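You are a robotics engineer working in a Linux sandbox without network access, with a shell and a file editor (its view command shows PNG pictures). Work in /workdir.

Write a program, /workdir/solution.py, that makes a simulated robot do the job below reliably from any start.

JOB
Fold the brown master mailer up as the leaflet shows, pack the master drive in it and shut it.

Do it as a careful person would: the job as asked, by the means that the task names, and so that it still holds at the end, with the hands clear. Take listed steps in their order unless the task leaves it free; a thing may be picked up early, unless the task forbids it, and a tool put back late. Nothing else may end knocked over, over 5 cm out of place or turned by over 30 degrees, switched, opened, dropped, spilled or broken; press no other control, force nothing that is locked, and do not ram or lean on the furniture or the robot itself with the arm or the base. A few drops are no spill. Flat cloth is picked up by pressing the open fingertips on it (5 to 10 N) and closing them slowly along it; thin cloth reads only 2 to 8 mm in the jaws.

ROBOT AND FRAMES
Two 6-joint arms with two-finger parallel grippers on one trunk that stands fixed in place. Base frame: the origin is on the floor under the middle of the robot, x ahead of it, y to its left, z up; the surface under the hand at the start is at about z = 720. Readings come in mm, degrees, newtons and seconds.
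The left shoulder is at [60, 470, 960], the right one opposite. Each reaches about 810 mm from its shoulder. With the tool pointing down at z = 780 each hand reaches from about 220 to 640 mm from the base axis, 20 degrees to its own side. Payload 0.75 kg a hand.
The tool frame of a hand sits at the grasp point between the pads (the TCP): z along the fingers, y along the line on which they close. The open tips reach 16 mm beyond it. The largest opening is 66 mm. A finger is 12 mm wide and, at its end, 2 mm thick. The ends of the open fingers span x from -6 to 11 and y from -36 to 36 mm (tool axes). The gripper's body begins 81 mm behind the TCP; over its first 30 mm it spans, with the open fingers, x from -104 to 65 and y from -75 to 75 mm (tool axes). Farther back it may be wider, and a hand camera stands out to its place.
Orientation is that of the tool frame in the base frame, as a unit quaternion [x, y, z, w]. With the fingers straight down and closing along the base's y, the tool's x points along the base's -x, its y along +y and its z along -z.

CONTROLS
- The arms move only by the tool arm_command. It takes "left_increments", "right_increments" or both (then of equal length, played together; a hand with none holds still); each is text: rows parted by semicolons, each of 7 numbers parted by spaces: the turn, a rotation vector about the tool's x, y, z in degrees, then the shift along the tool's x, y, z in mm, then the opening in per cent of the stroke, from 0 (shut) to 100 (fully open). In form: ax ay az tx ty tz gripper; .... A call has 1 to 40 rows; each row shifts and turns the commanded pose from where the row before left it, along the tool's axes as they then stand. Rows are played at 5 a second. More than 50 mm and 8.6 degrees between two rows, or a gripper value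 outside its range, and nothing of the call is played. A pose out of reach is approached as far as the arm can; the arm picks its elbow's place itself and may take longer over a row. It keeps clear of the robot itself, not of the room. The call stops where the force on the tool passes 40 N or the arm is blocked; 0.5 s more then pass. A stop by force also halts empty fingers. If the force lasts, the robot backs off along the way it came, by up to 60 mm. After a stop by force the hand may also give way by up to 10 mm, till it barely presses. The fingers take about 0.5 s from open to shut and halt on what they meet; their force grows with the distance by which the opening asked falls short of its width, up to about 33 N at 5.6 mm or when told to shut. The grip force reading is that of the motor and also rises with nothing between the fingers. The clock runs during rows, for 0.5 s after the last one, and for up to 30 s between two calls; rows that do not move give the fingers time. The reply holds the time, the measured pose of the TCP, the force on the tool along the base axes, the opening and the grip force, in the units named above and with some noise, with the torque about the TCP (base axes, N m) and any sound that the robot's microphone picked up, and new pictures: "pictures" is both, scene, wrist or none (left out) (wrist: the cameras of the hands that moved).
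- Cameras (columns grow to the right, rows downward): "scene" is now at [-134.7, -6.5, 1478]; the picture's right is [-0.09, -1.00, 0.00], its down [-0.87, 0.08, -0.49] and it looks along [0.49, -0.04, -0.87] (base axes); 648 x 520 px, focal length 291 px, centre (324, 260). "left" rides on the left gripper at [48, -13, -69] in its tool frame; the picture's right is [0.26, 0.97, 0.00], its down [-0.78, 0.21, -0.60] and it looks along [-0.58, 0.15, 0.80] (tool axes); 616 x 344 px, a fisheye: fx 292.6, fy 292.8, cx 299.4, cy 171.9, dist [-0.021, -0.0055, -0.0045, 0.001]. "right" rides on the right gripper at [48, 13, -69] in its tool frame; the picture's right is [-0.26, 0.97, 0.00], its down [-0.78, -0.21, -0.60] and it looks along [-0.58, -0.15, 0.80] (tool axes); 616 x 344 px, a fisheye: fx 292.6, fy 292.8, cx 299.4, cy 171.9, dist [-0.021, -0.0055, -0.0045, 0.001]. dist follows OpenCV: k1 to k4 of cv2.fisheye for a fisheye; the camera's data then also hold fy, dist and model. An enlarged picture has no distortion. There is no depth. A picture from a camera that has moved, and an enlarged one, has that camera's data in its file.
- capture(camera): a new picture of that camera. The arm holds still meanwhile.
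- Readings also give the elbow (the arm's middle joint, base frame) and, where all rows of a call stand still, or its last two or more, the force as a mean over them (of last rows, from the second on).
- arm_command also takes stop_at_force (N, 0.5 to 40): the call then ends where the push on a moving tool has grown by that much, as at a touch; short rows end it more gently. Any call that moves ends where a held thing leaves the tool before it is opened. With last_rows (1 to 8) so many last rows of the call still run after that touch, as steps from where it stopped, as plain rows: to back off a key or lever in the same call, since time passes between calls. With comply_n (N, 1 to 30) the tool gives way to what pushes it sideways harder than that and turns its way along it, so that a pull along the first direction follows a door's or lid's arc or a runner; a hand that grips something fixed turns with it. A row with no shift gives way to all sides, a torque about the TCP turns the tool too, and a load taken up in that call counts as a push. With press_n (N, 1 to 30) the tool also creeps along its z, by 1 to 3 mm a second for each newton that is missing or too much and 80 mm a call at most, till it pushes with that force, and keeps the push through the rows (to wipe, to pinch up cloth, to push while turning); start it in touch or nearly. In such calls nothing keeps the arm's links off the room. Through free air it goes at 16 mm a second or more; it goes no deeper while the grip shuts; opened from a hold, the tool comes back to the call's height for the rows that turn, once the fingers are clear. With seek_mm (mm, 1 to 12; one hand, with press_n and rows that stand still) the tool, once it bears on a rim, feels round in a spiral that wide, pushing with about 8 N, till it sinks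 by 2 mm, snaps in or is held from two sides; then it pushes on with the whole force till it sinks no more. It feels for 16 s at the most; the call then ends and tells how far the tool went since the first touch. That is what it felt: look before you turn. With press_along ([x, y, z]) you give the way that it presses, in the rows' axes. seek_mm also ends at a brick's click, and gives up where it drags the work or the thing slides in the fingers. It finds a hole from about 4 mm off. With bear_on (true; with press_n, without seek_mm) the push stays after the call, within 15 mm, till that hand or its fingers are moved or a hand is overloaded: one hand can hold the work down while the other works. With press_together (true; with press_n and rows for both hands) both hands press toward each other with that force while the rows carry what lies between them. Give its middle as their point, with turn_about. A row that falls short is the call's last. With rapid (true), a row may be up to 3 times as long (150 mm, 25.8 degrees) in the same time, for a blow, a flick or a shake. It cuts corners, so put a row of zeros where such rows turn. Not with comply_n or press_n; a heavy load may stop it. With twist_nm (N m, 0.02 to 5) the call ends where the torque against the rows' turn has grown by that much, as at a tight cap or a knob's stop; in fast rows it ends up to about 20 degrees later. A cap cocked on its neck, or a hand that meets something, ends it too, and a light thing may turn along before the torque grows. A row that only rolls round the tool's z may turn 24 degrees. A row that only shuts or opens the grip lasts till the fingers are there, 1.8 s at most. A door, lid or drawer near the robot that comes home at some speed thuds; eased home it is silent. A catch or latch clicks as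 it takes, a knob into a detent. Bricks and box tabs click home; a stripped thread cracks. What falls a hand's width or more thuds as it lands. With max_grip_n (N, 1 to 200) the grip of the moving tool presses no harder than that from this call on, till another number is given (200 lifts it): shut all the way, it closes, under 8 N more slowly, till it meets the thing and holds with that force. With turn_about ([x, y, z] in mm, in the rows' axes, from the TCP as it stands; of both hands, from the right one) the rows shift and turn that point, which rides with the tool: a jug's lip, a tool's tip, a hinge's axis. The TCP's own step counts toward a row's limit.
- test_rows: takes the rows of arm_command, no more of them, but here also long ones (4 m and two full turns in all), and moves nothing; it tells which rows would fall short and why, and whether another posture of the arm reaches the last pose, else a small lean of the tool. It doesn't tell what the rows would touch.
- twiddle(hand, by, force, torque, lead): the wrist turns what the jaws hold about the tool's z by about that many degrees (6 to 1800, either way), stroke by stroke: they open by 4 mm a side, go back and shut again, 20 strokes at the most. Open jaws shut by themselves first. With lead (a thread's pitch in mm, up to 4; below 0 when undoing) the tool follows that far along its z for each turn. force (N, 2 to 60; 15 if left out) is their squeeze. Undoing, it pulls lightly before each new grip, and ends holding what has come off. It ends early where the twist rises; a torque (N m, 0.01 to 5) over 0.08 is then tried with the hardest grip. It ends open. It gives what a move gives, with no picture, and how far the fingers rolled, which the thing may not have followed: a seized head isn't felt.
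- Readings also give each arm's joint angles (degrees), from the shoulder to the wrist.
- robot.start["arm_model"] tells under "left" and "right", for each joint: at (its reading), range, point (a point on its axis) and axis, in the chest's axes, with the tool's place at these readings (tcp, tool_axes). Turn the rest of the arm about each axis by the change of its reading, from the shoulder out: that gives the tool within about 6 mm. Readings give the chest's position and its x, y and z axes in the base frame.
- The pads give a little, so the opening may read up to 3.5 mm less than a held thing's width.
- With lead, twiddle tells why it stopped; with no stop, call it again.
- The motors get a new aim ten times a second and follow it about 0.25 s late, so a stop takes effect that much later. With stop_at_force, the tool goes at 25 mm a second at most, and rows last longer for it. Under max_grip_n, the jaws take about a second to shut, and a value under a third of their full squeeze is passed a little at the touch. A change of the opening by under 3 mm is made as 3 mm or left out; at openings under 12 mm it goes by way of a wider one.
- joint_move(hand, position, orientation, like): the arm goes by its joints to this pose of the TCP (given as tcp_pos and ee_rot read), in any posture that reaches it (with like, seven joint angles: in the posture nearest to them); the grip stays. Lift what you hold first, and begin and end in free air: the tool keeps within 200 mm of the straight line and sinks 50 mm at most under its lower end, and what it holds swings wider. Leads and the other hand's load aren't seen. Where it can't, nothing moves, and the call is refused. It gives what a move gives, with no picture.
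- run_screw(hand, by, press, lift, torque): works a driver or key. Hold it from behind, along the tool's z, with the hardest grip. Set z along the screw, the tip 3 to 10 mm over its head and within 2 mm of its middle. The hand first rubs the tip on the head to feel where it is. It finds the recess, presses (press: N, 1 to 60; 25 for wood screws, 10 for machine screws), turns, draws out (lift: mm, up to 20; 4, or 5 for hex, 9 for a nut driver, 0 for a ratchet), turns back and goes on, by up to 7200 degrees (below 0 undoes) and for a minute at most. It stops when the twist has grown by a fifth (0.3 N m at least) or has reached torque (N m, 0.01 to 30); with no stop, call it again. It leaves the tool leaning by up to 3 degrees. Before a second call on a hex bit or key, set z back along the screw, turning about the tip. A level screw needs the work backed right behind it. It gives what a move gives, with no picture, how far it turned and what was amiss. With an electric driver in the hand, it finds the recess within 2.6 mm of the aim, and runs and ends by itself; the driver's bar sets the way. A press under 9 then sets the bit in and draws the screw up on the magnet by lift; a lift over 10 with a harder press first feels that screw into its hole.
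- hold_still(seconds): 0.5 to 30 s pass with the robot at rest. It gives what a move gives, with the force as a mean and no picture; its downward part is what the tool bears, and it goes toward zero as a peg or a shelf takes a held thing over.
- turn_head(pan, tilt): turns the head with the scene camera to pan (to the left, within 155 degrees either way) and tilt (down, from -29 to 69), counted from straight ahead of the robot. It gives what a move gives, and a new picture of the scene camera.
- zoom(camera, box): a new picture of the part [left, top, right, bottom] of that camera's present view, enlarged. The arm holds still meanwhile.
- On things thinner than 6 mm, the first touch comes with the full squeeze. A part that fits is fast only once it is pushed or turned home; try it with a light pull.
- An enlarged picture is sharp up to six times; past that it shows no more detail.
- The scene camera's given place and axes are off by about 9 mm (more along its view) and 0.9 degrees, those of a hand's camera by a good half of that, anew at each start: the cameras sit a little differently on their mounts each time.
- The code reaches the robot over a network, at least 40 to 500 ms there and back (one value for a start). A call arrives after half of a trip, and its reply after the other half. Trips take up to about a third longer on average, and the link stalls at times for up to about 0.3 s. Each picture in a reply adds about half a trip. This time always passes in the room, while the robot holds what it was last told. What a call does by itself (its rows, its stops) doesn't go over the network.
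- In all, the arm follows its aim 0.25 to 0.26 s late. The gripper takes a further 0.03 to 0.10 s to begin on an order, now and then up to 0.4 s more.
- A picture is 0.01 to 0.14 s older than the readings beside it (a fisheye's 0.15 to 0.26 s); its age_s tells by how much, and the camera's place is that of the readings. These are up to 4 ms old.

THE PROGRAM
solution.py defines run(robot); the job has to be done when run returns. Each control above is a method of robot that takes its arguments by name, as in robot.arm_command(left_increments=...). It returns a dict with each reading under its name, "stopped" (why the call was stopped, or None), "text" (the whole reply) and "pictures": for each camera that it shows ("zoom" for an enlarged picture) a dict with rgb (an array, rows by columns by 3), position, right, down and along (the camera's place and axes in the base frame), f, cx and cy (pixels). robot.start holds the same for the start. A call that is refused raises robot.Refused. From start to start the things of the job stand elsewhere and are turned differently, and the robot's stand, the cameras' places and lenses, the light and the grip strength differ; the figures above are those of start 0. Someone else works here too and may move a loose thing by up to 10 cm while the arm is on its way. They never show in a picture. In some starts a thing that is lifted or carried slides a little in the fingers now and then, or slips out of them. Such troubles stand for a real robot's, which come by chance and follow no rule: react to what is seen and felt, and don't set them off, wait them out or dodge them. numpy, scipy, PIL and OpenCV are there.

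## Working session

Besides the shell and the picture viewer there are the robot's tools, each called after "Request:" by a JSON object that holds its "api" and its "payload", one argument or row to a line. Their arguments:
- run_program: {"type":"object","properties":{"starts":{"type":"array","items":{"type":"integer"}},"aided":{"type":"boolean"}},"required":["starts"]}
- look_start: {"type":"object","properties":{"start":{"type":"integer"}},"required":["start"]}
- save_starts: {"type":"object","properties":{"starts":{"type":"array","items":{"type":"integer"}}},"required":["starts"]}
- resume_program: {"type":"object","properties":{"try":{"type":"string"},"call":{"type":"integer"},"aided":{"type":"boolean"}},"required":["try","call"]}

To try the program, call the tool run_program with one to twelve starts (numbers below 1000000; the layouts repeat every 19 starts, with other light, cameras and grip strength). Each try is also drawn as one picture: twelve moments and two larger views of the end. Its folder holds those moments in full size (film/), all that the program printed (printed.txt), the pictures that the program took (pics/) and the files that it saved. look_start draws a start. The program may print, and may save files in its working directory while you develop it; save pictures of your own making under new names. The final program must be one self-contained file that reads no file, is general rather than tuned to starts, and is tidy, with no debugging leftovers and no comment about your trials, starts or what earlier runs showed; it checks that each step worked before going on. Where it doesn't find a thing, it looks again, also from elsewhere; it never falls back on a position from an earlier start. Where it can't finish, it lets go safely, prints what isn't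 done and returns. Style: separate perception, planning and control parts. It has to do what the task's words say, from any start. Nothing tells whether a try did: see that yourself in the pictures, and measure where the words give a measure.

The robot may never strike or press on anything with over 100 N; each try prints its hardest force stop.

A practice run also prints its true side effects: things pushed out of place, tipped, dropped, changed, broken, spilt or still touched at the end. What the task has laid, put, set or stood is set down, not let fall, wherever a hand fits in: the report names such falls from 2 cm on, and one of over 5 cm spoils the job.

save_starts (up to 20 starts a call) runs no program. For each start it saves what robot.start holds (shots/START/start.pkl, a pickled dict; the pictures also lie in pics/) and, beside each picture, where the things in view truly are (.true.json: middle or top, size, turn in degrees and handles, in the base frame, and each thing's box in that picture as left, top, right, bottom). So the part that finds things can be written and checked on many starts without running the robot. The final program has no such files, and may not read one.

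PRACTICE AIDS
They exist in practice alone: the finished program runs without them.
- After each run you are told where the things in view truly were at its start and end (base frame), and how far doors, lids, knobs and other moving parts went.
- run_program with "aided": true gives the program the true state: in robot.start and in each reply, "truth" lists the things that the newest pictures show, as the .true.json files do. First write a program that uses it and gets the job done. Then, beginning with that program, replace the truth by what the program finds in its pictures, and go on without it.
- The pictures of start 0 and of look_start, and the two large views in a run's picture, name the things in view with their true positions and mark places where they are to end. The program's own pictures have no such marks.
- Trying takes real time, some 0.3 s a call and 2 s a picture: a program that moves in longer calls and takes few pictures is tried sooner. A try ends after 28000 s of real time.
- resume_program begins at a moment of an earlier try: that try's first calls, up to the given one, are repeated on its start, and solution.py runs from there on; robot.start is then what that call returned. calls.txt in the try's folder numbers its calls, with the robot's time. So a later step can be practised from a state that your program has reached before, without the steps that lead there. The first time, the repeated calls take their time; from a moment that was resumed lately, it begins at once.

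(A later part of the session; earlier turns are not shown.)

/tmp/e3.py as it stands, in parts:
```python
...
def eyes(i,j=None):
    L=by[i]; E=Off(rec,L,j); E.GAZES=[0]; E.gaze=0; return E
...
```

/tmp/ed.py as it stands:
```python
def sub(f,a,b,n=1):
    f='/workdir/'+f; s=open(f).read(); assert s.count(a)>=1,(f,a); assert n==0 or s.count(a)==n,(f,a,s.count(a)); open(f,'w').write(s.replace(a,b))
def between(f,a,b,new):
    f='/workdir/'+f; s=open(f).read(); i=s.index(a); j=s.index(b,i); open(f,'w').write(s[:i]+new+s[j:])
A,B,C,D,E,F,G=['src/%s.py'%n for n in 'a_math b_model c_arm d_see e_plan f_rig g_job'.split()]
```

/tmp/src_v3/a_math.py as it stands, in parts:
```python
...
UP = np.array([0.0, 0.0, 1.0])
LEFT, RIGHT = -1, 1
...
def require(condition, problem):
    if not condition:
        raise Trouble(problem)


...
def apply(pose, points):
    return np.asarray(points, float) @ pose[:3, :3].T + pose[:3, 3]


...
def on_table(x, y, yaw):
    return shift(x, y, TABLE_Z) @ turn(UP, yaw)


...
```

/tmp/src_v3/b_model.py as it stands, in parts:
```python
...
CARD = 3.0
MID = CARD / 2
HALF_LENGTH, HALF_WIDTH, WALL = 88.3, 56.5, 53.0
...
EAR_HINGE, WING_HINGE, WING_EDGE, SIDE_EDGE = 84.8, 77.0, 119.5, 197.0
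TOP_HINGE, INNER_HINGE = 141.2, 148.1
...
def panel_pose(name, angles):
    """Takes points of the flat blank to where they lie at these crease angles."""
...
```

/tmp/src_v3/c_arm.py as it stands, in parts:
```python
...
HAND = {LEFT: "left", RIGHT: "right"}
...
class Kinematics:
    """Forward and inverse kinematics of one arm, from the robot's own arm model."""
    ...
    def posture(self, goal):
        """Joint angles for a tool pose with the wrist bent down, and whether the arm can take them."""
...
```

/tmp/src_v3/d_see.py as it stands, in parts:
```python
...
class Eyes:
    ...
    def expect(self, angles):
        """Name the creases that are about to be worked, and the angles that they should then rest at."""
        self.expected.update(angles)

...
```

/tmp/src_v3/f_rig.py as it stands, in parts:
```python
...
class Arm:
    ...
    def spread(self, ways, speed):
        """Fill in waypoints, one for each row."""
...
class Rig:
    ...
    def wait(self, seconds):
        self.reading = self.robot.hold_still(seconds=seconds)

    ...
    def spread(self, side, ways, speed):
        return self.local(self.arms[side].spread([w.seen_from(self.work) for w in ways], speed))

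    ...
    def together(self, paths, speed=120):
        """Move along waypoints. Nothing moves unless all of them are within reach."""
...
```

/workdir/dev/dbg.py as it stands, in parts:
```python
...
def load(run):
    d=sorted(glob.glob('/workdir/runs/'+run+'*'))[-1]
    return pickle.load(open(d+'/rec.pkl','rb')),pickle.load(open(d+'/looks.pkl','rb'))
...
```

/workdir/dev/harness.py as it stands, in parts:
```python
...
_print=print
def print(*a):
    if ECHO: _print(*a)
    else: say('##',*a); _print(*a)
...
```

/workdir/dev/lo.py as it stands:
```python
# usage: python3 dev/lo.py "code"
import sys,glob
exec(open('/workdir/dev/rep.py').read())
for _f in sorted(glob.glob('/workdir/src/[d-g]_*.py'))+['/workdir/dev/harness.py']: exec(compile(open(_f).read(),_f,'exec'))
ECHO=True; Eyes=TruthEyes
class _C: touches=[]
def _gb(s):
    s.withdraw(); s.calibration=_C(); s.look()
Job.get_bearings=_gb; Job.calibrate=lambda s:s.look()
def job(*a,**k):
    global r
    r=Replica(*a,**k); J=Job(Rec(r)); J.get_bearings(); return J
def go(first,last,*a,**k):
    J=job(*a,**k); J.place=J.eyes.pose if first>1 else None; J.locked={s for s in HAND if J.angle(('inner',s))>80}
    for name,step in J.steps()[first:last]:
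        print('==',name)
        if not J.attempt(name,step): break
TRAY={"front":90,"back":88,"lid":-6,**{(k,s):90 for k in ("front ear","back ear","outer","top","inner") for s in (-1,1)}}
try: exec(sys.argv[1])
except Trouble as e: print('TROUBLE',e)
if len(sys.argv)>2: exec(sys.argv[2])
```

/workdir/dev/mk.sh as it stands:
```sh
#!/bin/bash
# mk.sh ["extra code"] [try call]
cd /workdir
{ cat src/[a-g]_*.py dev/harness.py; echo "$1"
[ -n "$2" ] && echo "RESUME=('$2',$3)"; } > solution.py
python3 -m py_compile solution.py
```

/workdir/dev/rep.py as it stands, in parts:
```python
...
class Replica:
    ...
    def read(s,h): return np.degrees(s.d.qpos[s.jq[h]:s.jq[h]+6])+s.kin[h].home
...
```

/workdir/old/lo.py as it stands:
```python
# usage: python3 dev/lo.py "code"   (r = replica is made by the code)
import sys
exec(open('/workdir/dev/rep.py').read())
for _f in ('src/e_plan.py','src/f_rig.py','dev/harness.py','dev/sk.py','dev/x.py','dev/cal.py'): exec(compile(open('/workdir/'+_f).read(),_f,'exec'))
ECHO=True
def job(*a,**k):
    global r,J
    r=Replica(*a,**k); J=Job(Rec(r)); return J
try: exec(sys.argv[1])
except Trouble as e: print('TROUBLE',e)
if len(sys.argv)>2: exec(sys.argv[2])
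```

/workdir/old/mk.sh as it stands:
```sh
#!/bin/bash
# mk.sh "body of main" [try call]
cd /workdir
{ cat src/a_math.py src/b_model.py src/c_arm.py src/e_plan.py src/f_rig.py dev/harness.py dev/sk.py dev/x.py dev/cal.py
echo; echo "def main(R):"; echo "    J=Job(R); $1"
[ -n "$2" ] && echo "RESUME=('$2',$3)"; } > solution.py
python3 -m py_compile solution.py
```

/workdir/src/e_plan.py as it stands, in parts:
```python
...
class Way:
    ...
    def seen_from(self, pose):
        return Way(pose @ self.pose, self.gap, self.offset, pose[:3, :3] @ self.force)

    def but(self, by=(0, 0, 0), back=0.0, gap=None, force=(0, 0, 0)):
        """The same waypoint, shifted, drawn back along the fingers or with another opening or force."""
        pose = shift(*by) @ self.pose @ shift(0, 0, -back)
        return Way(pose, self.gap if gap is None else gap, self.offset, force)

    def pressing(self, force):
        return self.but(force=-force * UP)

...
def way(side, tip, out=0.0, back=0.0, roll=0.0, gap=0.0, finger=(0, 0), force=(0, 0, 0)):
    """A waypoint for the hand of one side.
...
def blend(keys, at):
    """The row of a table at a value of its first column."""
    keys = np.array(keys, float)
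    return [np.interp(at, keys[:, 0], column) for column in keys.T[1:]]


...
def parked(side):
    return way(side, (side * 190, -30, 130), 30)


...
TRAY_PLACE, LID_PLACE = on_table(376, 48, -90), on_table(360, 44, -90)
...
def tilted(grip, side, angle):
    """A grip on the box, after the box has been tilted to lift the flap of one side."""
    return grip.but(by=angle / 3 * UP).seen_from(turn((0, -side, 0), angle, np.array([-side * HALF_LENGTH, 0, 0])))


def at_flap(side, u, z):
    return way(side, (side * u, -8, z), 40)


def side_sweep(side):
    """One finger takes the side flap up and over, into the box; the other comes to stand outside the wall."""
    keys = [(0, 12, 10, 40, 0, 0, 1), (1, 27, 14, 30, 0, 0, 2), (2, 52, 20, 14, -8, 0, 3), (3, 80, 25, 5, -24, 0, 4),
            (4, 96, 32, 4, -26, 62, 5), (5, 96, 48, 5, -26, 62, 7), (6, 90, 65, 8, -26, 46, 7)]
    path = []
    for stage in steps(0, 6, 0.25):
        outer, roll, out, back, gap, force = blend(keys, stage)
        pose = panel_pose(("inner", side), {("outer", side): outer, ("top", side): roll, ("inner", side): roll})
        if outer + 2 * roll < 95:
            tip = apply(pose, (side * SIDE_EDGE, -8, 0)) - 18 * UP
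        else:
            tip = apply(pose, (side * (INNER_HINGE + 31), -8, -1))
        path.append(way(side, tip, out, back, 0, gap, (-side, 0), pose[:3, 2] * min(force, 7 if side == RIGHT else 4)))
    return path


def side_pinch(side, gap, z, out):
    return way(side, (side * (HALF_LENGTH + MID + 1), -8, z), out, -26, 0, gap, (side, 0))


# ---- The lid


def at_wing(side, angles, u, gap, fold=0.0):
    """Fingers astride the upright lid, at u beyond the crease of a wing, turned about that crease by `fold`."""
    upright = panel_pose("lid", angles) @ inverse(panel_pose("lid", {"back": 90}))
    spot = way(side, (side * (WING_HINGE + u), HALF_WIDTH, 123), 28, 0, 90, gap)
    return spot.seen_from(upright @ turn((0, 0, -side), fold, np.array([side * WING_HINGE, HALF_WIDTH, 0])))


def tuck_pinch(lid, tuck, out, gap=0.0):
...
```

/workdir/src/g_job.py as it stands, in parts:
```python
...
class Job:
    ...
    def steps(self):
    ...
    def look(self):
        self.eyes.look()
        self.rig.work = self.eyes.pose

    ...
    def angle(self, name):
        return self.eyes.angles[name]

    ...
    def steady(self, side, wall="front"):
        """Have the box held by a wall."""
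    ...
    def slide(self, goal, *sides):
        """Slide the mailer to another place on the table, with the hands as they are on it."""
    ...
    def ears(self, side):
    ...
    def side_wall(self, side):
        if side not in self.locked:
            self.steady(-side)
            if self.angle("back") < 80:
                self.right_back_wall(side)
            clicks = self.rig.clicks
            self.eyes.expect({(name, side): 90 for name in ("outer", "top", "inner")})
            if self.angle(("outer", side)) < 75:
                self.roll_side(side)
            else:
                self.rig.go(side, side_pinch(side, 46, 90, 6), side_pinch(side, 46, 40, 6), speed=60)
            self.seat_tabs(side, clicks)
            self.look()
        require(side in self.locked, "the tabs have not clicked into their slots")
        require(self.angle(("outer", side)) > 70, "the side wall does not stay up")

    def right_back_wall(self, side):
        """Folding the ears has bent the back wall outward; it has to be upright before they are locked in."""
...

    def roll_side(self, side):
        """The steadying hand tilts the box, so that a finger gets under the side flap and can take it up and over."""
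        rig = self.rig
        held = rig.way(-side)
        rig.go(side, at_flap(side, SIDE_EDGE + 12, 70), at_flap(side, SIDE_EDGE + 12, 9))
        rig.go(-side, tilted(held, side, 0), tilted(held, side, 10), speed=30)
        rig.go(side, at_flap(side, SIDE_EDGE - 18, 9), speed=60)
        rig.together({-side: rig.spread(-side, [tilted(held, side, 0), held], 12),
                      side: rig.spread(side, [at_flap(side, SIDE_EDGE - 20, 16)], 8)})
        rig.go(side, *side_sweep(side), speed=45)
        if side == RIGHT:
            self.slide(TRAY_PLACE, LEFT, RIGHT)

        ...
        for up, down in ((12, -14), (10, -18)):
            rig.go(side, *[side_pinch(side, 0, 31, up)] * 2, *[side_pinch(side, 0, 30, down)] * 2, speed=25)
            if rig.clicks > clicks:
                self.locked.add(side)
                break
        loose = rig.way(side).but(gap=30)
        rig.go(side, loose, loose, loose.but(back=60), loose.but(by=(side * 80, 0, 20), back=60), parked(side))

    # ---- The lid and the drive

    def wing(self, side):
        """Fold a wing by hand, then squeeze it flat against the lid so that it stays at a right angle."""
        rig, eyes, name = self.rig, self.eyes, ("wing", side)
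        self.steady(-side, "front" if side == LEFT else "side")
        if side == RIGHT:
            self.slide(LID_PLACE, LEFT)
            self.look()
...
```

```bash
cd /workdir; cat > /tmp/sw.py <<'EOF'
def trial(seed,side=RIGHT,verbose=False,back=None,ang0={}):
    rng=np.random.default_rng(seed)
    if side==RIGHT:
        ang={"front":90,"back":back or rng.uniform(84,90),"lid":-6,("front ear",1):rng.uniform(80,93),("back ear",1):rng.uniform(80,91),("front ear",-1):83,("back ear",-1):85}
        pose=(rng.uniform(375,392),rng.uniform(40,140),rng.uniform(-93,-88))
    else:
        ang={"front":90,"back":89,"lid":-6,**{(k,1):90 for k in ("front ear","back ear","outer","top","inner")},("front ear",-1):rng.uniform(80,93),("back ear",-1):rng.uniform(80,91)}
        pose=(376,48,-90)
    ang.update(ang0)
    J=job(12,pose=pose,drive=(500,-250,-90),ang=ang,seed=seed,err=1.3,mucard=MU); J.place=J.eyes.pose; J.locked={-side} if side==LEFT else set()
    g=globals(); say0=g['say']
    if not verbose: g['say']=lambda *a:None
    hist=[]; t0=r.tick; idx=[r.cq[r.cr.index((k,side))] for k in ('outer','top','inner','back ear','front ear')]
    def tick(): t0(); hist.append(np.degrees(r.d.qpos[idx]))
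    r.tick=tick; res='ok'
    try: J.side_wall(side)
    except Trouble as e: res=str(e)[:20]
    H=np.array(hist); s=H[:,:3].sum(1)
    at=lambda v:H[np.argmax(s>v)][:3].round() if (s>v).any() else None
    _print(seed,res,'B%.0f'%ang['back'],'160:',at(160),'180:',at(180),'200:',at(200),'ears max',H[:,3:].max(0).round(),'peak %.0f'%r.peak,flush=True)
    g['say']=say0; return J
MU=.5
_s=say; say=lambda *a:None
EOF
time python3 dev/lo.py "exec(open('/tmp/sw.py').read())
for s in range(6): trial(s)"
```

```text
0 ok B88 160: [83. 46. 32.] 180: [84. 56. 41.] 200: [83. 68. 49.] ears max [90. 90.] peak 15
1 ok B87 160: [84. 45. 31.] 180: [87. 54. 40.] 200: [85. 67. 49.] ears max [90. 92.] peak 13
2 ok B86 160: [87. 42. 30.] 180: [88. 54. 39.] 200: [85. 66. 48.] ears max [90. 90.] peak 19
3 ok B85 160: [85. 44. 31.] 180: [87. 54. 39.] 200: [88. 66. 46.] ears max [90. 90.] peak 13
4 ok B90 160: [89. 42. 29.] 180: [89. 54. 37.] 200: [90. 67. 44.] ears max [91. 90.] peak 13
5 ok B89 160: [86. 44. 31.] 180: [87. 54. 40.] 200: [85. 63. 52.] ears max [90. 91.] peak 15
real	0m38.556s
user	0m38.523s
sys	0m0.088s
```

```bash
cd /workdir; cp -r src /tmp/src_v4; dev/mk.sh '
LAST=7
Job.TRIES=1
_go=Rig.go
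def _chunk(s,side,*ways,speed=120):
    if sys._getframe(1).f_code.co_name=="roll_side" and len(ways)>20:
        for i in range(0,len(ways),2): _go(s,side,*ways[i:i+2],speed=speed)
    else: _go(s,side,*ways,speed=speed)
Rig.go=_chunk
' 043_start87 142; grep -n "^14[0-3]" runs/043_start87/calls.txt | cut -c1-100
```

```text
140:140 372.4 s arm_command
141:141 374.1 s arm_command
142:142 376.7 s arm_command
143:143 384.5 s arm_command
```

Request:
{"api": "resume_program", "payload": {
  "try": "043_start87",
  "call": 142,
  "aided": true
}}

```text
start 87: the program ran to its end; ended at 438 s after 22 calls; force stops 0; side effects: master box front is still touched; picture: runs/044_start87/film.png
truly, at the start (base frame, mm): brown master mailer middle [286.0, 143.0, 721.0], turned -82.0 degrees; master drive middle [261.0, -158.0, 730.0], turned -126.0 degrees; brown master mailer inside top [290.0, 144.0, 723.0], turned -82.0 degrees; brown master mailer right inner wall middle [310.0, -29.0, 721.0], turned to 0.0 degrees (shut 90.0, open 0.0); brown master mailer right wall top middle [306.0, 0.0, 721.0], turned to 0.0 degrees (shut 90.0, open 0.0); brown master mailer right outer wall middle [302.0, 29.0, 721.0], turned to -0.0 degrees (shut 90.0, open 0.0); brown master mailer right front ear middle [220.0, 23.0, 721.0], turned to -0.0 degrees (shut 90.0, open 0.0); brown master mailer left back ear middle [351.0, 263.0, 721.0], turned to 0.0 degrees (shut 90.0, open 0.0); brown master mailer left lid wing middle [436.0, 261.0, 721.0], turned to 0.0 degrees (shut 90.0, open 0.0); brown master mailer right back ear middle [382.0, 46.0, 721.0], turned to 0.0 degrees (shut 90.0, open 0.0); brown master mailer left wall top middle [266.0, 286.0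, 721.0], turned to 0.0 degrees (shut 90.0, open 0.0); brown master mailer left inner wall middle [262.0, 316.0, 721.0], turned to 0.0 degrees (shut 90.0, open 0.0); brown master mailer left outer wall middle [270.0, 257.0, 721.0], turned to -0.0 degrees (shut 90.0, open 0.0); brown master mailer back wall middle [368.0, 155.0, 721.0], turned to -0.0 degrees (shut 90.0, open 0.0); brown master mailer lid middle [449.0, 166.0, 721.0], turned to -0.0 degrees (shut 90.0, open 0.0); brown master mailer front wall middle [204.0, 131.0, 721.0], turned to 0.0 degrees (shut 90.0, open 0.0)
truly, at the end (base frame, mm): brown master mailer middle [375.0, 48.0, 721.0], turned -90.0 degrees; master drive middle [497.0, -129.0, 730.0], turned -91.0 degrees; brown master mailer inside top [379.0, 48.0, 723.0], turned -90.0 degrees; brown master mailer left front ear middle [343.0, 136.0, 747.0], turned to 83.0 degrees (shut 90.0, open 0.0); brown master mailer front wall middle [318.0, 48.0, 748.0], turned to 89.5 degrees (shut 90.0, open 0.0); brown master mailer left outer wall middle [375.0, 163.0, 722.0], turned to 0.8 degrees (shut 90.0, open 0.0); brown master mailer left back ear middle [408.0, 135.0, 748.0], turned to 83.7 degrees (shut 90.0, open 0.0); brown master mailer left wall top middle [375.0, 193.0, 722.0], turned to 1.2 degrees (shut 90.0, open 0.0); brown master mailer back wall middle [432.0, 48.0, 748.0], turned to 88.0 degrees (shut 90.0, open 0.0); brown master mailer right front ear middle [342.0, -37.0, 747.0], turned to 89.5 degrees (shut 90.0, open 0.0); brown master mailer right lid wing middle [440.0, -48.0, 830.0], turned to 1.3 degrees (shut 90.0, open 0.0); brown master mailer left inner wall middle [376.0, 222.0, 724.0], turned to 1.3 degrees (shut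 90.0, open 0.0); brown master mailer right inner wall middle [374.0, -33.0, 750.0], turned to 98.5 degrees (shut 90.0, open 0.0); brown master mailer lid middle [440.0, 48.0, 829.0], turned to -5.8 degrees (shut 90.0, open 0.0); brown master mailer left lid wing middle [442.0, 144.0, 830.0], turned to -2.5 degrees (shut 90.0, open 0.0); brown master mailer right wall top middle [374.0, -37.0, 775.0], turned to 80.7 degrees (shut 90.0, open 0.0)
truly, parts that move: brown master mailer right inner wall turns from 90 (shut) to 0 (open) degrees: 0 at the start, -7 to 108.4 on the way, 98.5 at the end; brown master mailer right wall top turns from 90 (shut) to 0 (open) degrees: 0 at the start, -9.5 to 98.9 on the way, 80.7 at the end; brown master mailer right outer wall turns from 90 (shut) to 0 (open) degrees: -0 at the start, -0.1 to 90.5 on the way, 89.6 at the end; brown master mailer right front ear turns from 90 (shut) to 0 (open) degrees: -0 at the start, -21.7 to 172 on the way, 89.5 at the end; brown master mailer left back ear turns from 90 (shut) to 0 (open) degrees: 0 at the start, -37.6 to 158.8 on the way, 83.7 at the end; brown master mailer left lid wing turns from 90 (shut) to 0 (open) degrees: 0 at the start, -35.2 to 61.6 on the way, -2.5 at the end; brown master mailer right back ear turns from 90 (shut) to 0 (open) degrees: 0 at the start, -18 to 165.3 on the way, 89.5 at the end; brown master mailer left wall top turns from 90 (shut) to 0 (open) degrees: 0 at the start, 0 to 2.4 on the way, 1.2 at the end
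The mailer is folded, packed and shut.
```

```bash
cd /workdir; awk '/^142 /{f=1} f' runs/044_start87/out.txt | cut -c1-170
```

```text
142 377 roll_side (389 136 -91) B=87 lo=1 ro=14 rt=9 ri=8 |l -40 -58 32 e -3 0 -2 F 2 2 -6 o2 |r 183 -6 13 e 2 3 -3 F 0 0 3 o0 
143 393 _chunk (389 134 -91) rt=7 ri=6 |r 187 -7 28 e 1 2 -2 F -1 0 3 o0 
144 394 _chunk (390 135 -91) ro=21 rt=10 ri=9 |r 181 -7 43 e 3 4 -1 F -2 0 2 o0 
145 396 _chunk (390 136 -90) ro=29 rt=18 ri=14 |r 164 -7 62 e 1 6 1 F -4 0 2 o0 
146 398 _chunk (390 136 -91) ro=36 rt=35 |r 139 -6 77 e 0 6 1 F -5 1 -2 o0 
147 400 _chunk ro=54 rt=37 ri=11 |r 113 -9 85 e -3 2 1 F -6 3 -1 o0 
148 401 _chunk ro=76 rt=30 ri=7 |r 90 -12 85 e -3 -1 -2 F -7 2 -2 o0 
149 404 _chunk (390 136 -90) rbe=90 ro=90 rt=35 |r 73 -13 76 e 0 -2 -8 F -4 1 -3 o16 
150 405 _chunk (391 136 -90) rt=56 ri=12 |r 58 -12 71 e -1 -1 -6 F 2 -2 -4 o47 
151 406 _chunk ro=88 rt=80 |r 52 -13 60 e 0 -2 -8 F -4 2 -3 o62 
152 408 _chunk ro=90 rt=98 |r 51 -13 47 e 2 -2 -12 F 1 1 -4 o62 
153 410 _chunk (390 135 -90) ri=31 |r 56 -12 38 e 5 -2 -12 F 3 1 -2 o58 
154 411 _chunk (390 135 -91) ri=44 |r 62 -11 33 e 6 -1 -9 F 8 -2 -1 o51 
155 413 _chunk (390 134 -91) ri=55 |r 65 -10 30 e 7 -1 -9 F 8 -1 -0 o46 
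156 416 slide (378 50 -89 t1) rfe=89 ro=87 rt=90 ri=43 |l -39 -58 34 e 0 1 0 F 2 2 -0 o2 |r 57 -9 39 e -2 1 -1 F 4 -1 1 o46 
157 418 _chunk (377 50 -90) |l -39 -58 33 e 0 0 -1 F 0 0 -1 o2 
158 422 _chunk (371 46 -90) ro=89 rt=95 ri=66 |r 81 -7 32 e -8 -4 0 F 7 -2 4 o17 
159 425 _chunk (374 48 -90) ro=90 rt=72 ri=108 |r 85 -8 34 e -6 0 4 F -1 2 -6 o11 
160 428 _chunk (375 48 -90) rt=80 ri=100 |r 86 -7 32 e -5 0 2 F -5 2 -4 o13 heard: click, click
161 431 _chunk |r 85 -7 32 e -105 22 -98 F -4 1 -0 o15 right hand out of reach, approached as far as the arm can: row 1 (row 1: the arm can't take that pose from this pos
162 432 join 
163 437 _chunk ri=98 |r 191 -27 129 e 1 1 -1 F 2 -3 2 o0 
   see 164 sh 0.93 d(-1.1 0.5 -0.2) ro 89/90 rt 82/81 ri 90/98
## The mailer is folded, packed and shut.
```

```bash
cd /workdir; cat > /tmp/e2.py <<'EOF'
exec(open('/tmp/ed.py').read())
between(E,"def side_sweep(side):","# ---- The lid",'''def side_sweep(side):
    """One finger takes the side flap up and over. The other pushes the wall upright before the flap is pressed
    into the box, or the flap would jam on the ears."""
    keys = [(0, 12, 10, 40, 0, 0, 1), (1, 27, 14, 30, 0, 0, 2), (2, 52, 20, 14, -8, 0, 2.5), (3, 80, 24, 8, -24, 0, 3),
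            (4, 96, 29, 25, -26, 64, 3)]
    path = []
    for stage in steps(0, 4, 0.25):
        outer, roll, out, back, gap, force = blend(keys, stage)
        pose = panel_pose(("inner", side), {("outer", side): outer, ("top", side): roll, ("inner", side): roll})
        if outer + 2 * roll < 95:
            tip = apply(pose, (side * SIDE_EDGE, -8, 0)) - 18 * UP
        else:
            tip = apply(pose, (side * (INNER_HINGE + 31), -8, -1))
        path.append(way(side, tip, out, back, 0, gap, (-side, 0), pose[:3, 2] * force))
    return path + [side_pinch(side, gap, z, out).but(force=(-side * 5, 0, -2))
                   for gap, z, out in ((46, 43, 30), (46, 43, 30), (44, 41, 18), (42, 35, 6))]


def side_pinch(side, gap, z, out):
    return way(side, (side * (HALF_LENGTH + MID + 1), -8, z), out, -26, 0, gap, (side, 0))


def flattening(side):
    """From inside the box, the shut fingers stroke a curled side flap out onto the table."""
    return [way(side, (side * u, -8, z), out, back) for u, z, out, back in
            ((150, 125, 25, -26), (45, 115, 22, -26), (45, 60, 22, -26), (120, 60, 15, -20), (165, 35, 20, -8),
             (184, 3, 30, 0))]


''')
sub(G,"""            clicks = self.rig.clicks
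""","""            if 8 < self.angle(("outer", side)) < 75:
                self.flatten_side(side)
            clicks = self.rig.clicks
""")
sub(G,"""    def roll_side(self, side):
""",'''    def flatten_side(self, side):
        """A flap that has been rolled in vain stays curled; it is straightened before the next try."""
        rig, path = self.rig, flattening(side)
        self.eyes.expect({("outer", side): 18, ("top", side): 4, ("inner", side): 18})
        rig.go(side, *path, path[-1].pressing(6), speed=70)
        rig.wait(5)
        rig.go(side, path[-1], path[-1].but(by=(side * 15, 0, 25)), at_flap(side, SIDE_EDGE + 12, 70))
        self.look()

    def roll_side(self, side):
''')
sub(G,"rig.go(side, *side_sweep(side), speed=45)","rig.go(side, *side_sweep(side), speed=28)")
EOF
python3 /tmp/e2.py
(python3 dev/lo.py "exec(open('/tmp/sw.py').read())
for s in range(6): trial(s)
say=_s; trial(7,verbose=True)" > /tmp/m1.txt 2>&1 & python3 dev/lo.py "exec(open('/tmp/sw.py').read())
for s in range(4): trial(s,LEFT)
for s in range(2): trial(s,ang0={('outer',1):40,('top',1):5,('inner',1):54})
say=_s; trial(3,verbose=True,ang0={('outer',1):28,('top',1):16,('inner',1):70})" > /tmp/m2.txt 2>&1; wait); cut -c1-230 /tmp/m1.txt /tmp/m2.txt
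```

```text
0 ok B88 160: [81. 45. 34.] 180: [91. 53. 37.] 200: [91. 66. 45.] ears max [90. 90.] peak 26
1 ok B87 160: [82. 44. 34.] 180: [91. 52. 37.] 200: [91. 66. 44.] ears max [90. 92.] peak 29
2 ok B86 160: [82. 44. 35.] 180: [91. 52. 38.] 200: [90. 60. 49.] ears max [91. 90.] peak 27
3 ok B85 160: [82. 45. 33.] 180: [91. 51. 38.] 200: [91. 67. 43.] ears max [91. 90.] peak 22
4 ok B90 160: [87. 42. 31.] 180: [91. 52. 38.] 200: [91. 67. 42.] ears max [91. 90.] peak 28
5 ok B89 160: [80. 45. 36.] 180: [91. 52. 38.] 200: [91. 59. 50.] ears max [90. 91.] peak 23
1 2 join (379 70 -89) F=90 B=88 lid=-6 lbe=85 lfe=83 rbe=89 rfe=92 
2 3 join 
3 6 withdraw |l -252 -63 240 e 0 0 0 F 0 0 0 o66 |r 328 -77 240 e 0 0 0 F 0 0 0 o66 
4 6 capt 
5 9 steady |l -90 -67 112 e 0 0 -0 F 0 0 0 o40 |r 190 -30 130 e 0 0 -0 F 0 0 0 o-1 
6 9 capt 
7 12 steady (379 71 -88) |l -41 -57 33 e -1 -1 -1 F 3 1 -11 o3 L.f+/front:6 L.f-/front:5
8 12 capt 
9 14 roll_side |r 209 -8 9 e 0 0 -0 F 0 0 0 o-1 
10 16 roll_side (380 77 -87 t10) lo=7 |l -43 -57 45 e 0 0 -0 F 0 0 0 o3 
11 17 roll_side (380 78 -87 t10) |r 187 -12 9 e 1 1 -0 F -1 0 -0 o-1 R.f+/r inner:1
12 20 roll_side (380 71 -88) ro=19 rt=8 ri=6 |l -41 -57 33 e -1 0 -1 F 2 0 -7 o3 |r 178 -9 15 e 1 0 -1 F -1 0 1 o-1 
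13 28 roll_side (380 71 -87) lo=6 ro=83 rt=41 ri=31 |r 58 -9 80 e -1 1 1 F -1 -1 -2 o48 
14 32 roll_side (381 72 -87) rbe=90 ro=91 rt=60 ri=49 |r 91 -9 45 e -1 2 10 F -11 4 -13 o43 R.f-/r outer:13
15 34 slide (380 51 -89) rt=66 ri=51 |l -41 -57 33 e -3 2 -1 F 3 0 -0 o3 |r 92 -9 40 e -2 4 5 F 0 0 -4 o42 
16 35 slide |l -41 -57 33 e -3 2 -1 F 3 0 -6 o3 
17 37 seat_tabs (378 48 -89) rfe=89 rt=69 ri=106 |r 86 -8 38 e -5 2 6 F 4 -2 -3 o11 L.f+/front:15 L.f-/front:18 R.f+/r inner:18 R.f-/r outer:32
18 39 seat_tabs rt=92 ri=89 |r 88 -8 38 e -3 3 8 F -3 3 -8 o13 click R.f+/r inner:38
19 43 seat_tabs (378 47 -90) |r 190 -32 129 e 0 0 -1 F 0 0 0 o-1 
20 43 capt 
7 ok B88 160: [83. 43. 33.] 180: [91. 53. 37.] 200: [91. 60. 49.] ears max [90. 92.] peak 27
0 the left hand cannot B89 160: None 180: None 200: None ears max [83. 88.] peak 11
1 the left hand cannot B89 160: None 180: None 200: None ears max [90. 87.] peak 11
2 the left hand cannot B89 160: None 180: None 200: None ears max [83. 83.] peak 11
3 the left hand cannot B89 160: None 180: None 200: None ears max [83. 81.] peak 11
0 the tabs have not cl B88 160: [45. 36. 79.] 180: [61. 53. 67.] 200: [77. 52. 72.] ears max [94. 88.] peak 35
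1 the tabs have not cl B87 160: [47. 34. 79.] 180: [60. 52. 67.] 200: None ears max [119. 102.] peak 38
1 2 join (385 49 -91) F=90 B=85 lid=-6 lbe=85 lfe=83 rbe=89 rfe=83 ro=28 rt=16 ri=70 
2 3 join 
3 6 withdraw |l -269 -79 240 e 0 0 0 F 0 0 0 o66 |r 310 -70 240 e 0 0 0 F 0 0 0 o66 
4 6 capt 
5 9 steady |l -90 -67 112 e 0 0 -0 F 0 0 0 o40 |r 190 -30 130 e 0 0 -0 F 0 0 0 o-1 
6 9 capt 
7 12 steady (385 48 -92) F=88 |l -41 -59 33 e -1 -1 -1 F 3 1 -11 o3 L.f+/front:6 L.f-/front:5
8 12 capt 
9 19 flatten_side (385 47 -92) ro=3 rt=-33 ri=30 |r 178 -11 4 e -5 -3 1 F 4 -1 -4 o-1 R.f-/r inner:5
10 24 hold 
11 26 flatten_side ro=20 rt=-15 ri=57 |r 208 -8 70 e 0 0 -0 F 0 0 0 o-1 
12 26 capt 
13 28 roll_side |r 209 -8 9 e 0 0 -0 F 0 0 0 o-1 
14 29 roll_side (387 55 -91 t10) lo=7 |l -42 -58 44 e 0 0 -0 F 0 0 0 o3 
15 31 roll_side |r 186 -12 9 e 0 0 -0 F 0 0 0 o-1 
16 33 roll_side (386 48 -92) |l -41 -59 33 e -1 0 -1 F 1 0 -6 o3 |r 178 -9 16 e 0 0 -0 F 0 0 0 o-1 
17 42 roll_side rfe=85 ro=30 rt=22 ri=97 |r 57 -12 80 e -3 -3 1 F 0 2 -3 o48 R.f+/r inner:1 R.f-/r inner:3
18 46 roll_side lo=6 rbe=92 rfe=100 ro=27 rt=41 |r 82 -13 40 e -10 -4 5 F 0 -1 -2 o42 R.f-/r front ear:1
19 47 slide (379 50 -90) rfe=91 ro=17 ri=94 |l -41 -59 33 e -1 1 -1 F 0 -1 1 o3 |r 89 -13 38 e -4 -1 3 F 0 0 -2 o42 
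20 48 slide (379 50 -89) |l -41 -59 33 e -1 1 -1 F -1 -2 -0 o3 
21 50 seat_tabs (374 47 -90) ro=19 rt=20 ri=71 |r 84 -11 33 e -6 -5 1 F 4 1 0 o4 R.f+/r front ear:21 R.f-/r front ear:31
22 52 seat_tabs (376 50 -89) |r 86 -11 34 e -6 -2 4 F 1 1 -3 o6 L.f-/front:16 R.f+/r front ear:40
23 55 seat_tabs (377 51 -89) rfe=88 |r 88 -11 35 e -6 0 5 F 0 1 -3 o7 
24 60 seat_tabs (377 47 -90 t2) F=86 |r 189 -32 130 e 0 0 0 F 0 0 0 o-1 R.f+/front:3 L.cam/R.rail:18
25 60 capt 
3 the tabs have not cl B85 160: [21. 40. 99.] 180: None 200: None ears max [ 92. 101.] peak 21
```

```bash
cd /workdir; cat > /tmp/q.py <<'EOF'
exec(open('/workdir/dev/dbg.py').read())
st=pickle.load(open('/workdir/shots/12/start.pkl','rb'))
for side,poses in ((LEFT,[(376,48,-90)]),(RIGHT,[(384,138,-90),(384,40,-90)])):
    K=Kinematics(st['arm_model'][HAND[side]],np.array([0,0,960.])); print(K.limits.T)
    for p in poses:
        for out,back in ((6,-26),(18,-26),(30,-26),(30,-18),(30,-10),(24,-20)):
            w=way(side,(side*91,-8,43),out,back,0,46,(side,0)).seen_from(on_table(*p)); q,f=K.posture(w.tcp); print(side,p,out,back,q,f)
EOF
python3 /tmp/q.py; python3 dev/lo.py "exec(open('/tmp/sw.py').read())
J=job(12,pose=(376,48,-90),drive=(500,-250,-90))
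q=J.rig.arms[LEFT].model.posture(side_sweep(LEFT)[0].seen_from(J.eyes.pose).tcp)[0]
for w in side_sweep(LEFT):
    q,f=J.rig.arms[LEFT].model.follow(w.seen_from(J.eyes.pose).tcp,q); _print(w.tip,q,f)" | tail -12
```

```text
[[-175. -104.    2. -175. -105. -175.]
 [ 175.   70.  178.  175.  126.  175.]]
-1 (376, 48, -90) 6 -26 [ 57.1  30.5 109.  -42.7  27.6  94.5] True
-1 (376, 48, -90) 18 -26 [ 53.1  27.1 116.8 -53.4  12.  107.4] True
-1 (376, 48, -90) 30 -26 [  48.    25.6  123.1  169.1    5.9 -114.6] True
-1 (376, 48, -90) 30 -18 [ 44.4  26.  119.8  78.9   9.1 -27.5] True
-1 (376, 48, -90) 30 -10 [ 41.3  27.2 115.8  58.8  18.5 -10. ] True
-1 (376, 48, -90) 24 -20 [ 47.9  26.2 117.7  12.8   6.4  39.5] True
[[-175. -104.    2. -175. -105. -175.]
 [ 175.   70.  178.  175.  126.  175.]]
1 (384, 138, -90) 6 -26 [ 66.7  58.3  52.6 -26.   55.9  80.3] True
1 (384, 138, -90) 18 -26 [ 64.6  50.4  69.  -25.7  36.7  86. ] True
1 (384, 138, -90) 30 -26 [ 61.8  45.6  81.  -23.4  18.3  87.9] True
1 (384, 138, -90) 30 -18 [59.  46.2 78.1  2.5 22.3 61.2] True
1 (384, 138, -90) 30 -10 [56.4 47.7 73.9 17.6 29.5 45.5] True
1 (384, 138, -90) 24 -20 [ 61.2  48.1  73.1 -10.4  29.8  72.7] True
1 (384, 40, -90) 6 -26 [ 62.   41.3  86.9 -33.   38.7  87.1] True
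1 (384, 40, -90) 18 -26 [ 59.1  36.7  97.  -35.   22.2  92.9] True
1 (384, 40, -90) 30 -26 [ 55.4  34.  105.2 -40.8   5.1 101.1] True
1 (384, 40, -90) 30 -18 [ 52.2  34.4 102.2  25.   11.2  33.2] True
1 (384, 40, -90) 30 -10 [49.3 35.7 98.3 36.  20.8 20.5] True
1 (384, 40, -90) 24 -20 [54.9 35.3 99.1 -7.5 16.  65.5] True
[-113.3   -8.    84.5] [ 53.1  23.9 107.6  -9.2  32.5  71.8] True
[-101.8   -8.    86.7] [ 56.   25.3 105.2 -17.9  34.5  81.3] True
[-90.2  -8.   87.3] [ 58.8  27.2 102.4 -25.4  37.2  89.4] True
[-78.7  -8.   86.3] [ 61.4  29.5  99.4 -32.   40.3  96.1] True
[-71.6  -8.   84.5] [ 60.9  28.2 103.5 -35.1  34.  100.8] True
[-64.8  -8.   82.1] [ 60.2  27.5 107.3 -40.1  27.5 107.1] True
[-58.2  -8.   79.1] [ 59.5  27.3 110.9 -48.5  21.1 116.9] True
[-52.   -8.   75.6] [ 58.7  27.8 114.1 -64.4  15.3 134. ] True
[-90.8  -8.   43. ] [ 58.   29.6 114.7 -89.2  11.  160.1] True
[-90.8  -8.   43. ] [ 58.   29.6 114.7 -89.2  11.  160.1] True
[-90.8  -8.   41. ] [ 60.9  32.6 105.9 -48.7  24.2 117.3] True
[-90.8  -8.   35. ] [ 63.   38.   95.9 -38.2  39.1 103.3] True
```

```bash
cd /workdir; cat > /tmp/e2.py <<'EOF'
exec(open('/tmp/ed.py').read())
between(E,"    keys = [(0, 12, 10, 40, 0, 0, 1)","        outer, roll, out, back, gap, force",'''    keys = [(0, 12, 10, 40, 0, 0, 1), (1, 27, 14, 30, 0, 0, 2), (2, 52, 20, 14, -8, 0, 2.5), (3, 80, 24, 5, -24, 0, 3),
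            (4, 96, 31, 8, -26, 64, 3), (5, 96, 41, 15, -26, 64, 2)]
    path = []
    for stage in steps(0, 5, 0.25):
''')
between(E,"    return path + [side_pinch","def side_pinch",'''    return path + [side_pinch(side, gap, z, out).but(force=(-side * push, 0, -press))
                   for gap, z, out, push, press in ((46, 46, 15, 4, 1), (44, 41, 10, 1, 3), (42, 35, 6, 0, 3))]


''')
between(E,"def flattening(side):","# ---- The lid",'''def flattening(side):
    """From inside the box, one finger strokes a curled side flap out onto the table; the other flattens its wall."""
    return [way(side, (side * u, -8, z), out, back, 0, gap, (side, 0)) for u, z, out, back, gap in
            ((150, 125, 25, -26, 0), (45, 115, 12, -26, 0), (45, 62, 12, -26, 0), (120, 62, 8, -20, 0),
             (165, 45, 0, -12, 50), (182, 20, 0, -8, 50), (184, CARD, 0, -8, 50))]


''')
sub(G,"path[-1].pressing(6), speed=70)","path[-1].pressing(16), speed=70)")
sub(G,'''        rig.go(side, path[-1], path[-1].but(by=(side * 15, 0, 25)), at_flap(side, SIDE_EDGE + 12, 70))
''','''        rig.go(side, path[-1], path[-1].but(by=70 * UP), at_flap(side, SIDE_EDGE + 12, 70))
''')
EOF
python3 /tmp/e2.py
(python3 dev/lo.py "exec(open('/tmp/sw.py').read())
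for s in range(5): trial(s)
for s in range(4): trial(s,LEFT)
say=_s; trial(7,verbose=True)" > /tmp/m1.txt 2>&1 & python3 dev/lo.py "exec(open('/tmp/sw.py').read())
for s in range(2): trial(s,ang0={('outer',1):40,('top',1):5,('inner',1):54})
for s in range(2): trial(s,LEFT,ang0={('outer',-1):40,('top',-1):5,('inner',-1):54})
say=_s; trial(3,verbose=True,ang0={('outer',1):28,('top',1):16,('inner',1):70})" > /tmp/m2.txt 2>&1; wait); cut -c1-200 /tmp/m1.txt /tmp/m2.txt | grep -v "capt\|join\|withdraw\|steady"
```

```text
0 ok B88 160: [82. 45. 34.] 180: [82. 57. 41.] 200: [91. 63. 48.] ears max [90. 90.] peak 25
1 ok B87 160: [83. 44. 33.] 180: [82. 56. 41.] 200: [91. 62. 48.] ears max [90. 92.] peak 26
2 ok B86 160: [86. 42. 32.] 180: [83. 55. 41.] 200: [91. 60. 49.] ears max [90. 90.] peak 21
3 ok B85 160: [83. 45. 33.] 180: [84. 56. 40.] 200: [91. 62. 48.] ears max [90. 90.] peak 17
4 ok B90 160: [88. 42. 31.] 180: [89. 55. 36.] 200: [91. 62. 49.] ears max [91. 90.] peak 25
0 ok B89 160: [89. 40. 31.] 180: [89. 54. 37.] 200: [91. 63. 47.] ears max [90. 90.] peak 14
1 ok B89 160: [85. 43. 33.] 180: [84. 56. 40.] 200: [91. 63. 47.] ears max [90. 90.] peak 12
2 ok B89 160: [84. 44. 33.] 180: [83. 56. 41.] 200: [90. 63. 47.] ears max [90. 90.] peak 12
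3 ok B89 160: [86. 42. 32.] 180: [84. 55. 40.] 200: [90. 64. 47.] ears max [90. 90.] peak 12
9 14 roll_side |r 209 -8 9 e 0 0 -0 F 0 0 0 o-1 
10 16 roll_side (380 77 -87 t10) lo=7 |l -43 -57 45 e 0 0 -0 F 0 0 0 o3 
11 17 roll_side (380 78 -87 t10) |r 187 -12 9 e 1 1 -0 F -1 0 -0 o-1 R.f+/r inner:1
12 20 roll_side (380 71 -88) ro=19 rt=8 ri=6 |l -41 -57 33 e -1 0 -1 F 2 0 -7 o3 |r 178 -9 15 e 1 0 -1 F -1 0 1 o-1 
13 28 roll_side (380 71 -87) lo=6 ro=84 rt=42 ri=31 |r 56 -9 79 e -1 1 2 F -1 -1 -3 o48 
14 33 roll_side (381 71 -87) rbe=90 ro=90 rt=65 ri=56 |r 91 -9 37 e 0 1 2 F -2 1 -5 o42 R.f-/r outer:11
15 34 slide (380 52 -89) ro=86 |l -41 -57 33 e -4 3 -1 F 3 0 -1 o3 |r 94 -10 39 e 0 4 4 F -1 0 -3 o42 
16 35 slide |l -41 -57 33 e -4 3 -1 F 5 0 -10 o3 
17 37 seat_tabs (378 48 -90) rfe=89 ro=89 rt=90 ri=90 |r 86 -9 38 e -4 2 6 F 3 -1 -3 o11 click L.f+/front:15 L.f-/front:19 R.f-/r outer:32 R.f+/r inner:18
18 40 seat_tabs (378 48 -89) rt=92 |r 88 -9 37 e -3 3 7 F -2 -1 -5 o13 R.f+/r inner:39
19 44 seat_tabs (378 47 -90) |r 189 -32 129 e 0 0 -1 F 0 0 0 o-1 
7 ok B88 160: [86. 42. 32.] 180: [84. 56. 41.] 200: [91. 60. 50.] ears max [90. 92.] peak 19
0 the tabs have not cl B88 160: [28. 48. 85.] 180: [28. 63. 89.] 200: None ears max [95. 96.] peak 27
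1 the tabs have not cl B87 160: [31. 46. 84.] 180: [29. 62. 89.] 200: None ears max [97. 99.] peak 25
0 the tabs have not cl B89 160: [27. 49. 85.] 180: [27. 64. 89.] 200: None ears max [92. 98.] peak 25
1 the tabs have not cl B89 160: [27. 49. 84.] 180: [28. 65. 88.] 200: None ears max [ 93. 100.] peak 25
9 21 flatten_side (386 48 -92) ro=3 rt=-31 ri=29 |r 180 -10 6 e -4 -2 3 F -2 3 -25 o50 R.f-/r inner:4 R.f+/r outer:21
10 26 hold rt=-29 ri=27 
11 29 flatten_side ro=19 rt=-14 ri=54 |r 209 -9 70 e 0 0 -0 F 0 0 0 o-1 
13 31 roll_side |r 209 -8 9 e 0 0 -0 F 0 0 0 o-1 
14 33 roll_side (387 55 -91 t10) lo=7 |l -42 -58 45 e 0 0 -0 F 0 0 0 o3 
15 34 roll_side |r 185 -12 9 e 0 0 -0 F 0 0 0 o-1 
16 36 roll_side (386 48 -92) |l -41 -59 33 e -1 -1 -1 F 1 0 -5 o3 |r 177 -8 16 e 0 0 -0 F 0 0 0 o-1 
17 45 roll_side rfe=85 ro=35 rt=17 ri=88 |r 55 -12 77 e -2 -4 -0 F -1 0 -2 o48 R.f+/r inner:1 R.f-/r inner:2
18 49 roll_side lo=6 rbe=92 rfe=91 ro=27 rt=56 ri=102 |r 89 -10 35 e -2 -2 0 F 1 0 -3 o42 R.f-/r inner:6
19 50 slide (378 49 -90) ro=24 ri=99 |l -41 -59 33 e -2 1 -1 F 0 -1 2 o3 |r 90 -10 38 e -2 1 3 F 0 0 -2 o42 
20 52 slide (378 50 -90) |l -41 -59 33 e -2 1 -1 F -1 -1 -1 o3 
21 54 seat_tabs (375 47 -90) ro=28 |r 84 -9 36 e -6 -1 4 F 5 -1 -1 o4 L.f+/front:15 R.f+/r front ear:16 R.f-/r front ear:32
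22 56 seat_tabs (376 50 -89) rfe=86 ro=19 rt=29 ri=68 |r 89 -9 36 e -3 1 6 F -3 2 -7 o6 R.f+/r front ear:39
23 59 seat_tabs (376 51 -89) rfe=83 |r 91 -9 37 e -2 2 7 F -3 2 -7 o6 
24 63 seat_tabs (377 46 -90 t2) F=86 |r 188 -31 130 e 0 0 0 F 0 0 0 o-1 R.f+/front:2 L.cam/R.rail:18
3 the tabs have not cl B85 160: [20. 42. 98.] 180: [ 30.  50. 100.] 200: None ears max [92. 97.] peak 26
```

```bash
cd /workdir; cat > /tmp/e2.py <<'EOF'
exec(open('/tmp/ed.py').read())
between(E,"def side_sweep(side):","def side_pinch",'''def side_sweep(side):
    """One finger takes the flat side flap up and over the ears, and the other comes to stand outside it."""
    keys = [(0, 12, 10, 40, 0, 0, 1), (1, 27, 14, 30, 0, 0, 2), (2, 52, 20, 14, -8, 0, 2.5), (3, 80, 24, 5, -24, 0, 3),
            (4, 96, 31, 8, -26, 64, 3), (5, 96, 41, 15, -26, 64, 2)]
    path = []
    for stage in steps(0, 5, 0.25):
        outer, roll, out, back, gap, force = blend(keys, stage)
        pose = panel_pose(("inner", side), {("outer", side): outer, ("top", side): roll, ("inner", side): roll})
        if outer + 2 * roll < 95:
            tip = apply(pose, (side * SIDE_EDGE, -8, 0)) - 18 * UP
        else:
            tip = apply(pose, (side * (INNER_HINGE + 31), -8, -1))
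        path.append(way(side, tip, out, back, 0, gap, (-side, 0), pose[:3, 2] * force))
    return path


def curled_sweep(side):
    """The same for a flap that an earlier try has curled: the finger lifts it by the wall, below the curl."""
    keys = [(150, 5, 40, 0, 0), (130, 8, 40, 0, 0), (120, 30, 30, 0, 0), (106, 42, 14, -8, 0), (90, 46, 5, -24, 0),
            (86, 58, 5, -26, 0), (76, 64, 10, -26, 64), (68, 61, 15, -26, 64), (64, 56, 15, -26, 36)]
    return [way(side, (side * u, -8, z), out, back, 0, gap, (-side, 0)) for u, z, out, back, gap in keys]


def side_roll(side):
    """The outer finger pushes the wall upright before the inner one presses the flap in; else it jams on the ears."""
    return [side_pinch(side, gap, z, out).but(force=(-side * push, 0, -press))
            for gap, z, out, push, press in ((44, 46, 15, 4, 1), (44, 41, 10, 1, 3), (42, 35, 6, 0, 3))]


''')
between(E,"def flattening(side):","# ---- The lid","")
between(G,"    def side_wall(self, side):","    def right_back_wall",'''    def side_wall(self, side):
        rig, outer = self.rig, ("outer", side)
        if side not in self.locked:
            self.steady(-side)
            if self.angle("back") < 80:
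                self.right_back_wall(side)
            clicks = rig.clicks
            self.eyes.expect({(name, side): 90 for name in ("outer", "top", "inner")})
            if self.angle(outer) < 75:
                rig.go(side, at_flap(side, SIDE_EDGE + 12, 70), at_flap(side, SIDE_EDGE + 12, 9))
            if self.angle(outer) < 10:
                self.get_under_flap(side)
                rig.go(side, *side_sweep(side), speed=28)
            elif self.angle(outer) < 75:
                rig.go(side, *curled_sweep(side), speed=28)
            else:
                rig.go(side, side_pinch(side, 56, 100, 15), side_pinch(side, 56, 46, 15), speed=60)
            rig.go(side, *side_roll(side), speed=28)
            if side == RIGHT:
                self.slide(TRAY_PLACE, LEFT, RIGHT)
            self.seat_tabs(side, clicks)
            self.look()
        require(side in self.locked, "the tabs have not clicked into their slots")
        require(self.angle(outer) > 70, "the side wall does not stay up")

''')
between(G,"    def flatten_side(self, side):","    # ---- The lid and the drive",'''    def get_under_flap(self, side):
        """The steadying hand tilts the box, so that a finger gets under the side flap."""
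        rig = self.rig
        held = rig.way(-side)
        rig.go(-side, tilted(held, side, 0), tilted(held, side, 10), speed=30)
        rig.go(side, at_flap(side, SIDE_EDGE - 18, 9), speed=60)
        rig.together({-side: rig.spread(-side, [tilted(held, side, 0), held], 12),
                      side: rig.spread(side, [at_flap(side, SIDE_EDGE - 20, 16)], 8)})

    def seat_tabs(self, side, clicks):
        """Pinch the double wall and rock the hand till the tabs click; if they do not, roll the flap in afresh."""
        rig = self.rig
        pinch = [side_pinch(side, gap, z, 6) for gap, z in ((40, 30), (28, 31), (16, 32), (0, 32), (0, 32))]
        afresh = [side_pinch(side, 40, 34, 6), side_pinch(side, 44, 47, 12), *side_roll(side), *pinch]
        for before, up, down in ((pinch, 12, -14), ([], 10, -18), (afresh, 12, -14), ([], 10, -18)):
            rig.go(side, *before, *[side_pinch(side, 0, 31, up)] * 2, *[side_pinch(side, 0, 30, down)] * 2, speed=22)
            if rig.clicks > clicks:
                self.locked.add(side)
                break
        loose = rig.way(side).but(gap=30)
        rig.go(side, loose, loose, loose.but(back=60), loose.but(by=(side * 80, 0, 20), back=60), parked(side))

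''')
EOF
python3 /tmp/e2.py
(python3 dev/lo.py "exec(open('/tmp/sw.py').read())
for s in range(2): trial(s)
for s in range(2): trial(s,LEFT)
for s in range(4): trial(s,ang0={('outer',1):28,('top',1):16,('inner',1):70})
" > /tmp/m1.txt 2>&1 & python3 dev/lo.py "exec(open('/tmp/sw.py').read())
for s in range(3): trial(s,ang0={('outer',1):40,('top',1):5,('inner',1):54})
for s in range(2): trial(s,LEFT,ang0={('outer',-1):40,('top',-1):5,('inner',-1):54})
for s in range(2): trial(s,ang0={('outer',1):18,('top',1):18,('inner',1):20})
say=_s; trial(3,verbose=True,ang0={('outer',1):28,('top',1):16,('inner',1):70})" > /tmp/m2.txt 2>&1; wait); cut -c1-200 /tmp/m1.txt /tmp/m2.txt | grep -v "capt\|join\|withdraw\|steady"
```

```text
0 ok B88 160: [82. 45. 34.] 180: [83. 57. 40.] 200: [91. 62. 48.] ears max [90. 90.] peak 32
1 ok B87 160: [83. 44. 33.] 180: [83. 56. 41.] 200: [91. 62. 47.] ears max [90. 92.] peak 20
0 ok B89 160: [89. 40. 31.] 180: [90. 54. 36.] 200: [91. 65. 45.] ears max [90. 90.] peak 12
1 ok B89 160: [85. 43. 33.] 180: [85. 56. 39.] 200: [91. 64. 45.] ears max [90. 90.] peak 11
0 a move was stopped ( B88 160: [74. 16. 70.] 180: [91. 21. 70.] 200: None ears max [90. 90.] peak 40
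1 a move was stopped ( B87 160: [74. 16. 70.] 180: [91. 20. 70.] 200: None ears max [90. 92.] peak 41
2 a move was stopped ( B86 160: [74. 16. 70.] 180: [91. 20. 70.] 200: None ears max [93. 90.] peak 40
3 a move was stopped ( B85 160: [74. 16. 70.] 180: [91. 20. 70.] 200: None ears max [93. 90.] peak 40
0 a move was stopped ( B88 160: [91. 15. 54.] 180: None 200: None ears max [90. 90.] peak 43
1 a move was stopped ( B87 160: [91. 18. 54.] 180: None 200: None ears max [90. 92.] peak 41
2 a move was stopped ( B86 160: [91. 18. 54.] 180: [91. 38. 54.] 200: None ears max [94. 90.] peak 44
0 a move was stopped ( B89 160: [91. 17. 54.] 180: [91. 35. 54.] 200: None ears max [90. 90.] peak 42
1 a move was stopped ( B89 160: [91. 16. 54.] 180: [91. 36. 54.] 200: None ears max [91. 90.] peak 45
0 a move was stopped ( B88 160: None 180: None 200: None ears max [90. 90.] peak 42
1 a move was stopped ( B87 160: None 180: None 200: None ears max [90. 92.] peak 40
9 14 side_wall |r 209 -8 9 e 0 0 -0 F 0 0 0 o-1 
10 22 side_wall (392 55 -90) rbe=92 rfe=90 ro=91 rt=22 |r 93 -1 53 e 24 16 -3 F -16 3 -8 o35 L.f+/front:18 L.f-/front:16 R.f+/r top:12 R.f+/r outer:11
11 25 side_wall (400 63 -87) |r 139 -8 47 e 35 23 12 F -6 5 -10 o43 force L.f-/front:24 R.f+/r top:26
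3 a move was stopped ( B85 160: [74. 16. 70.] 180: [91. 20. 70.] 200: None ears max [93. 90.] peak 40
```

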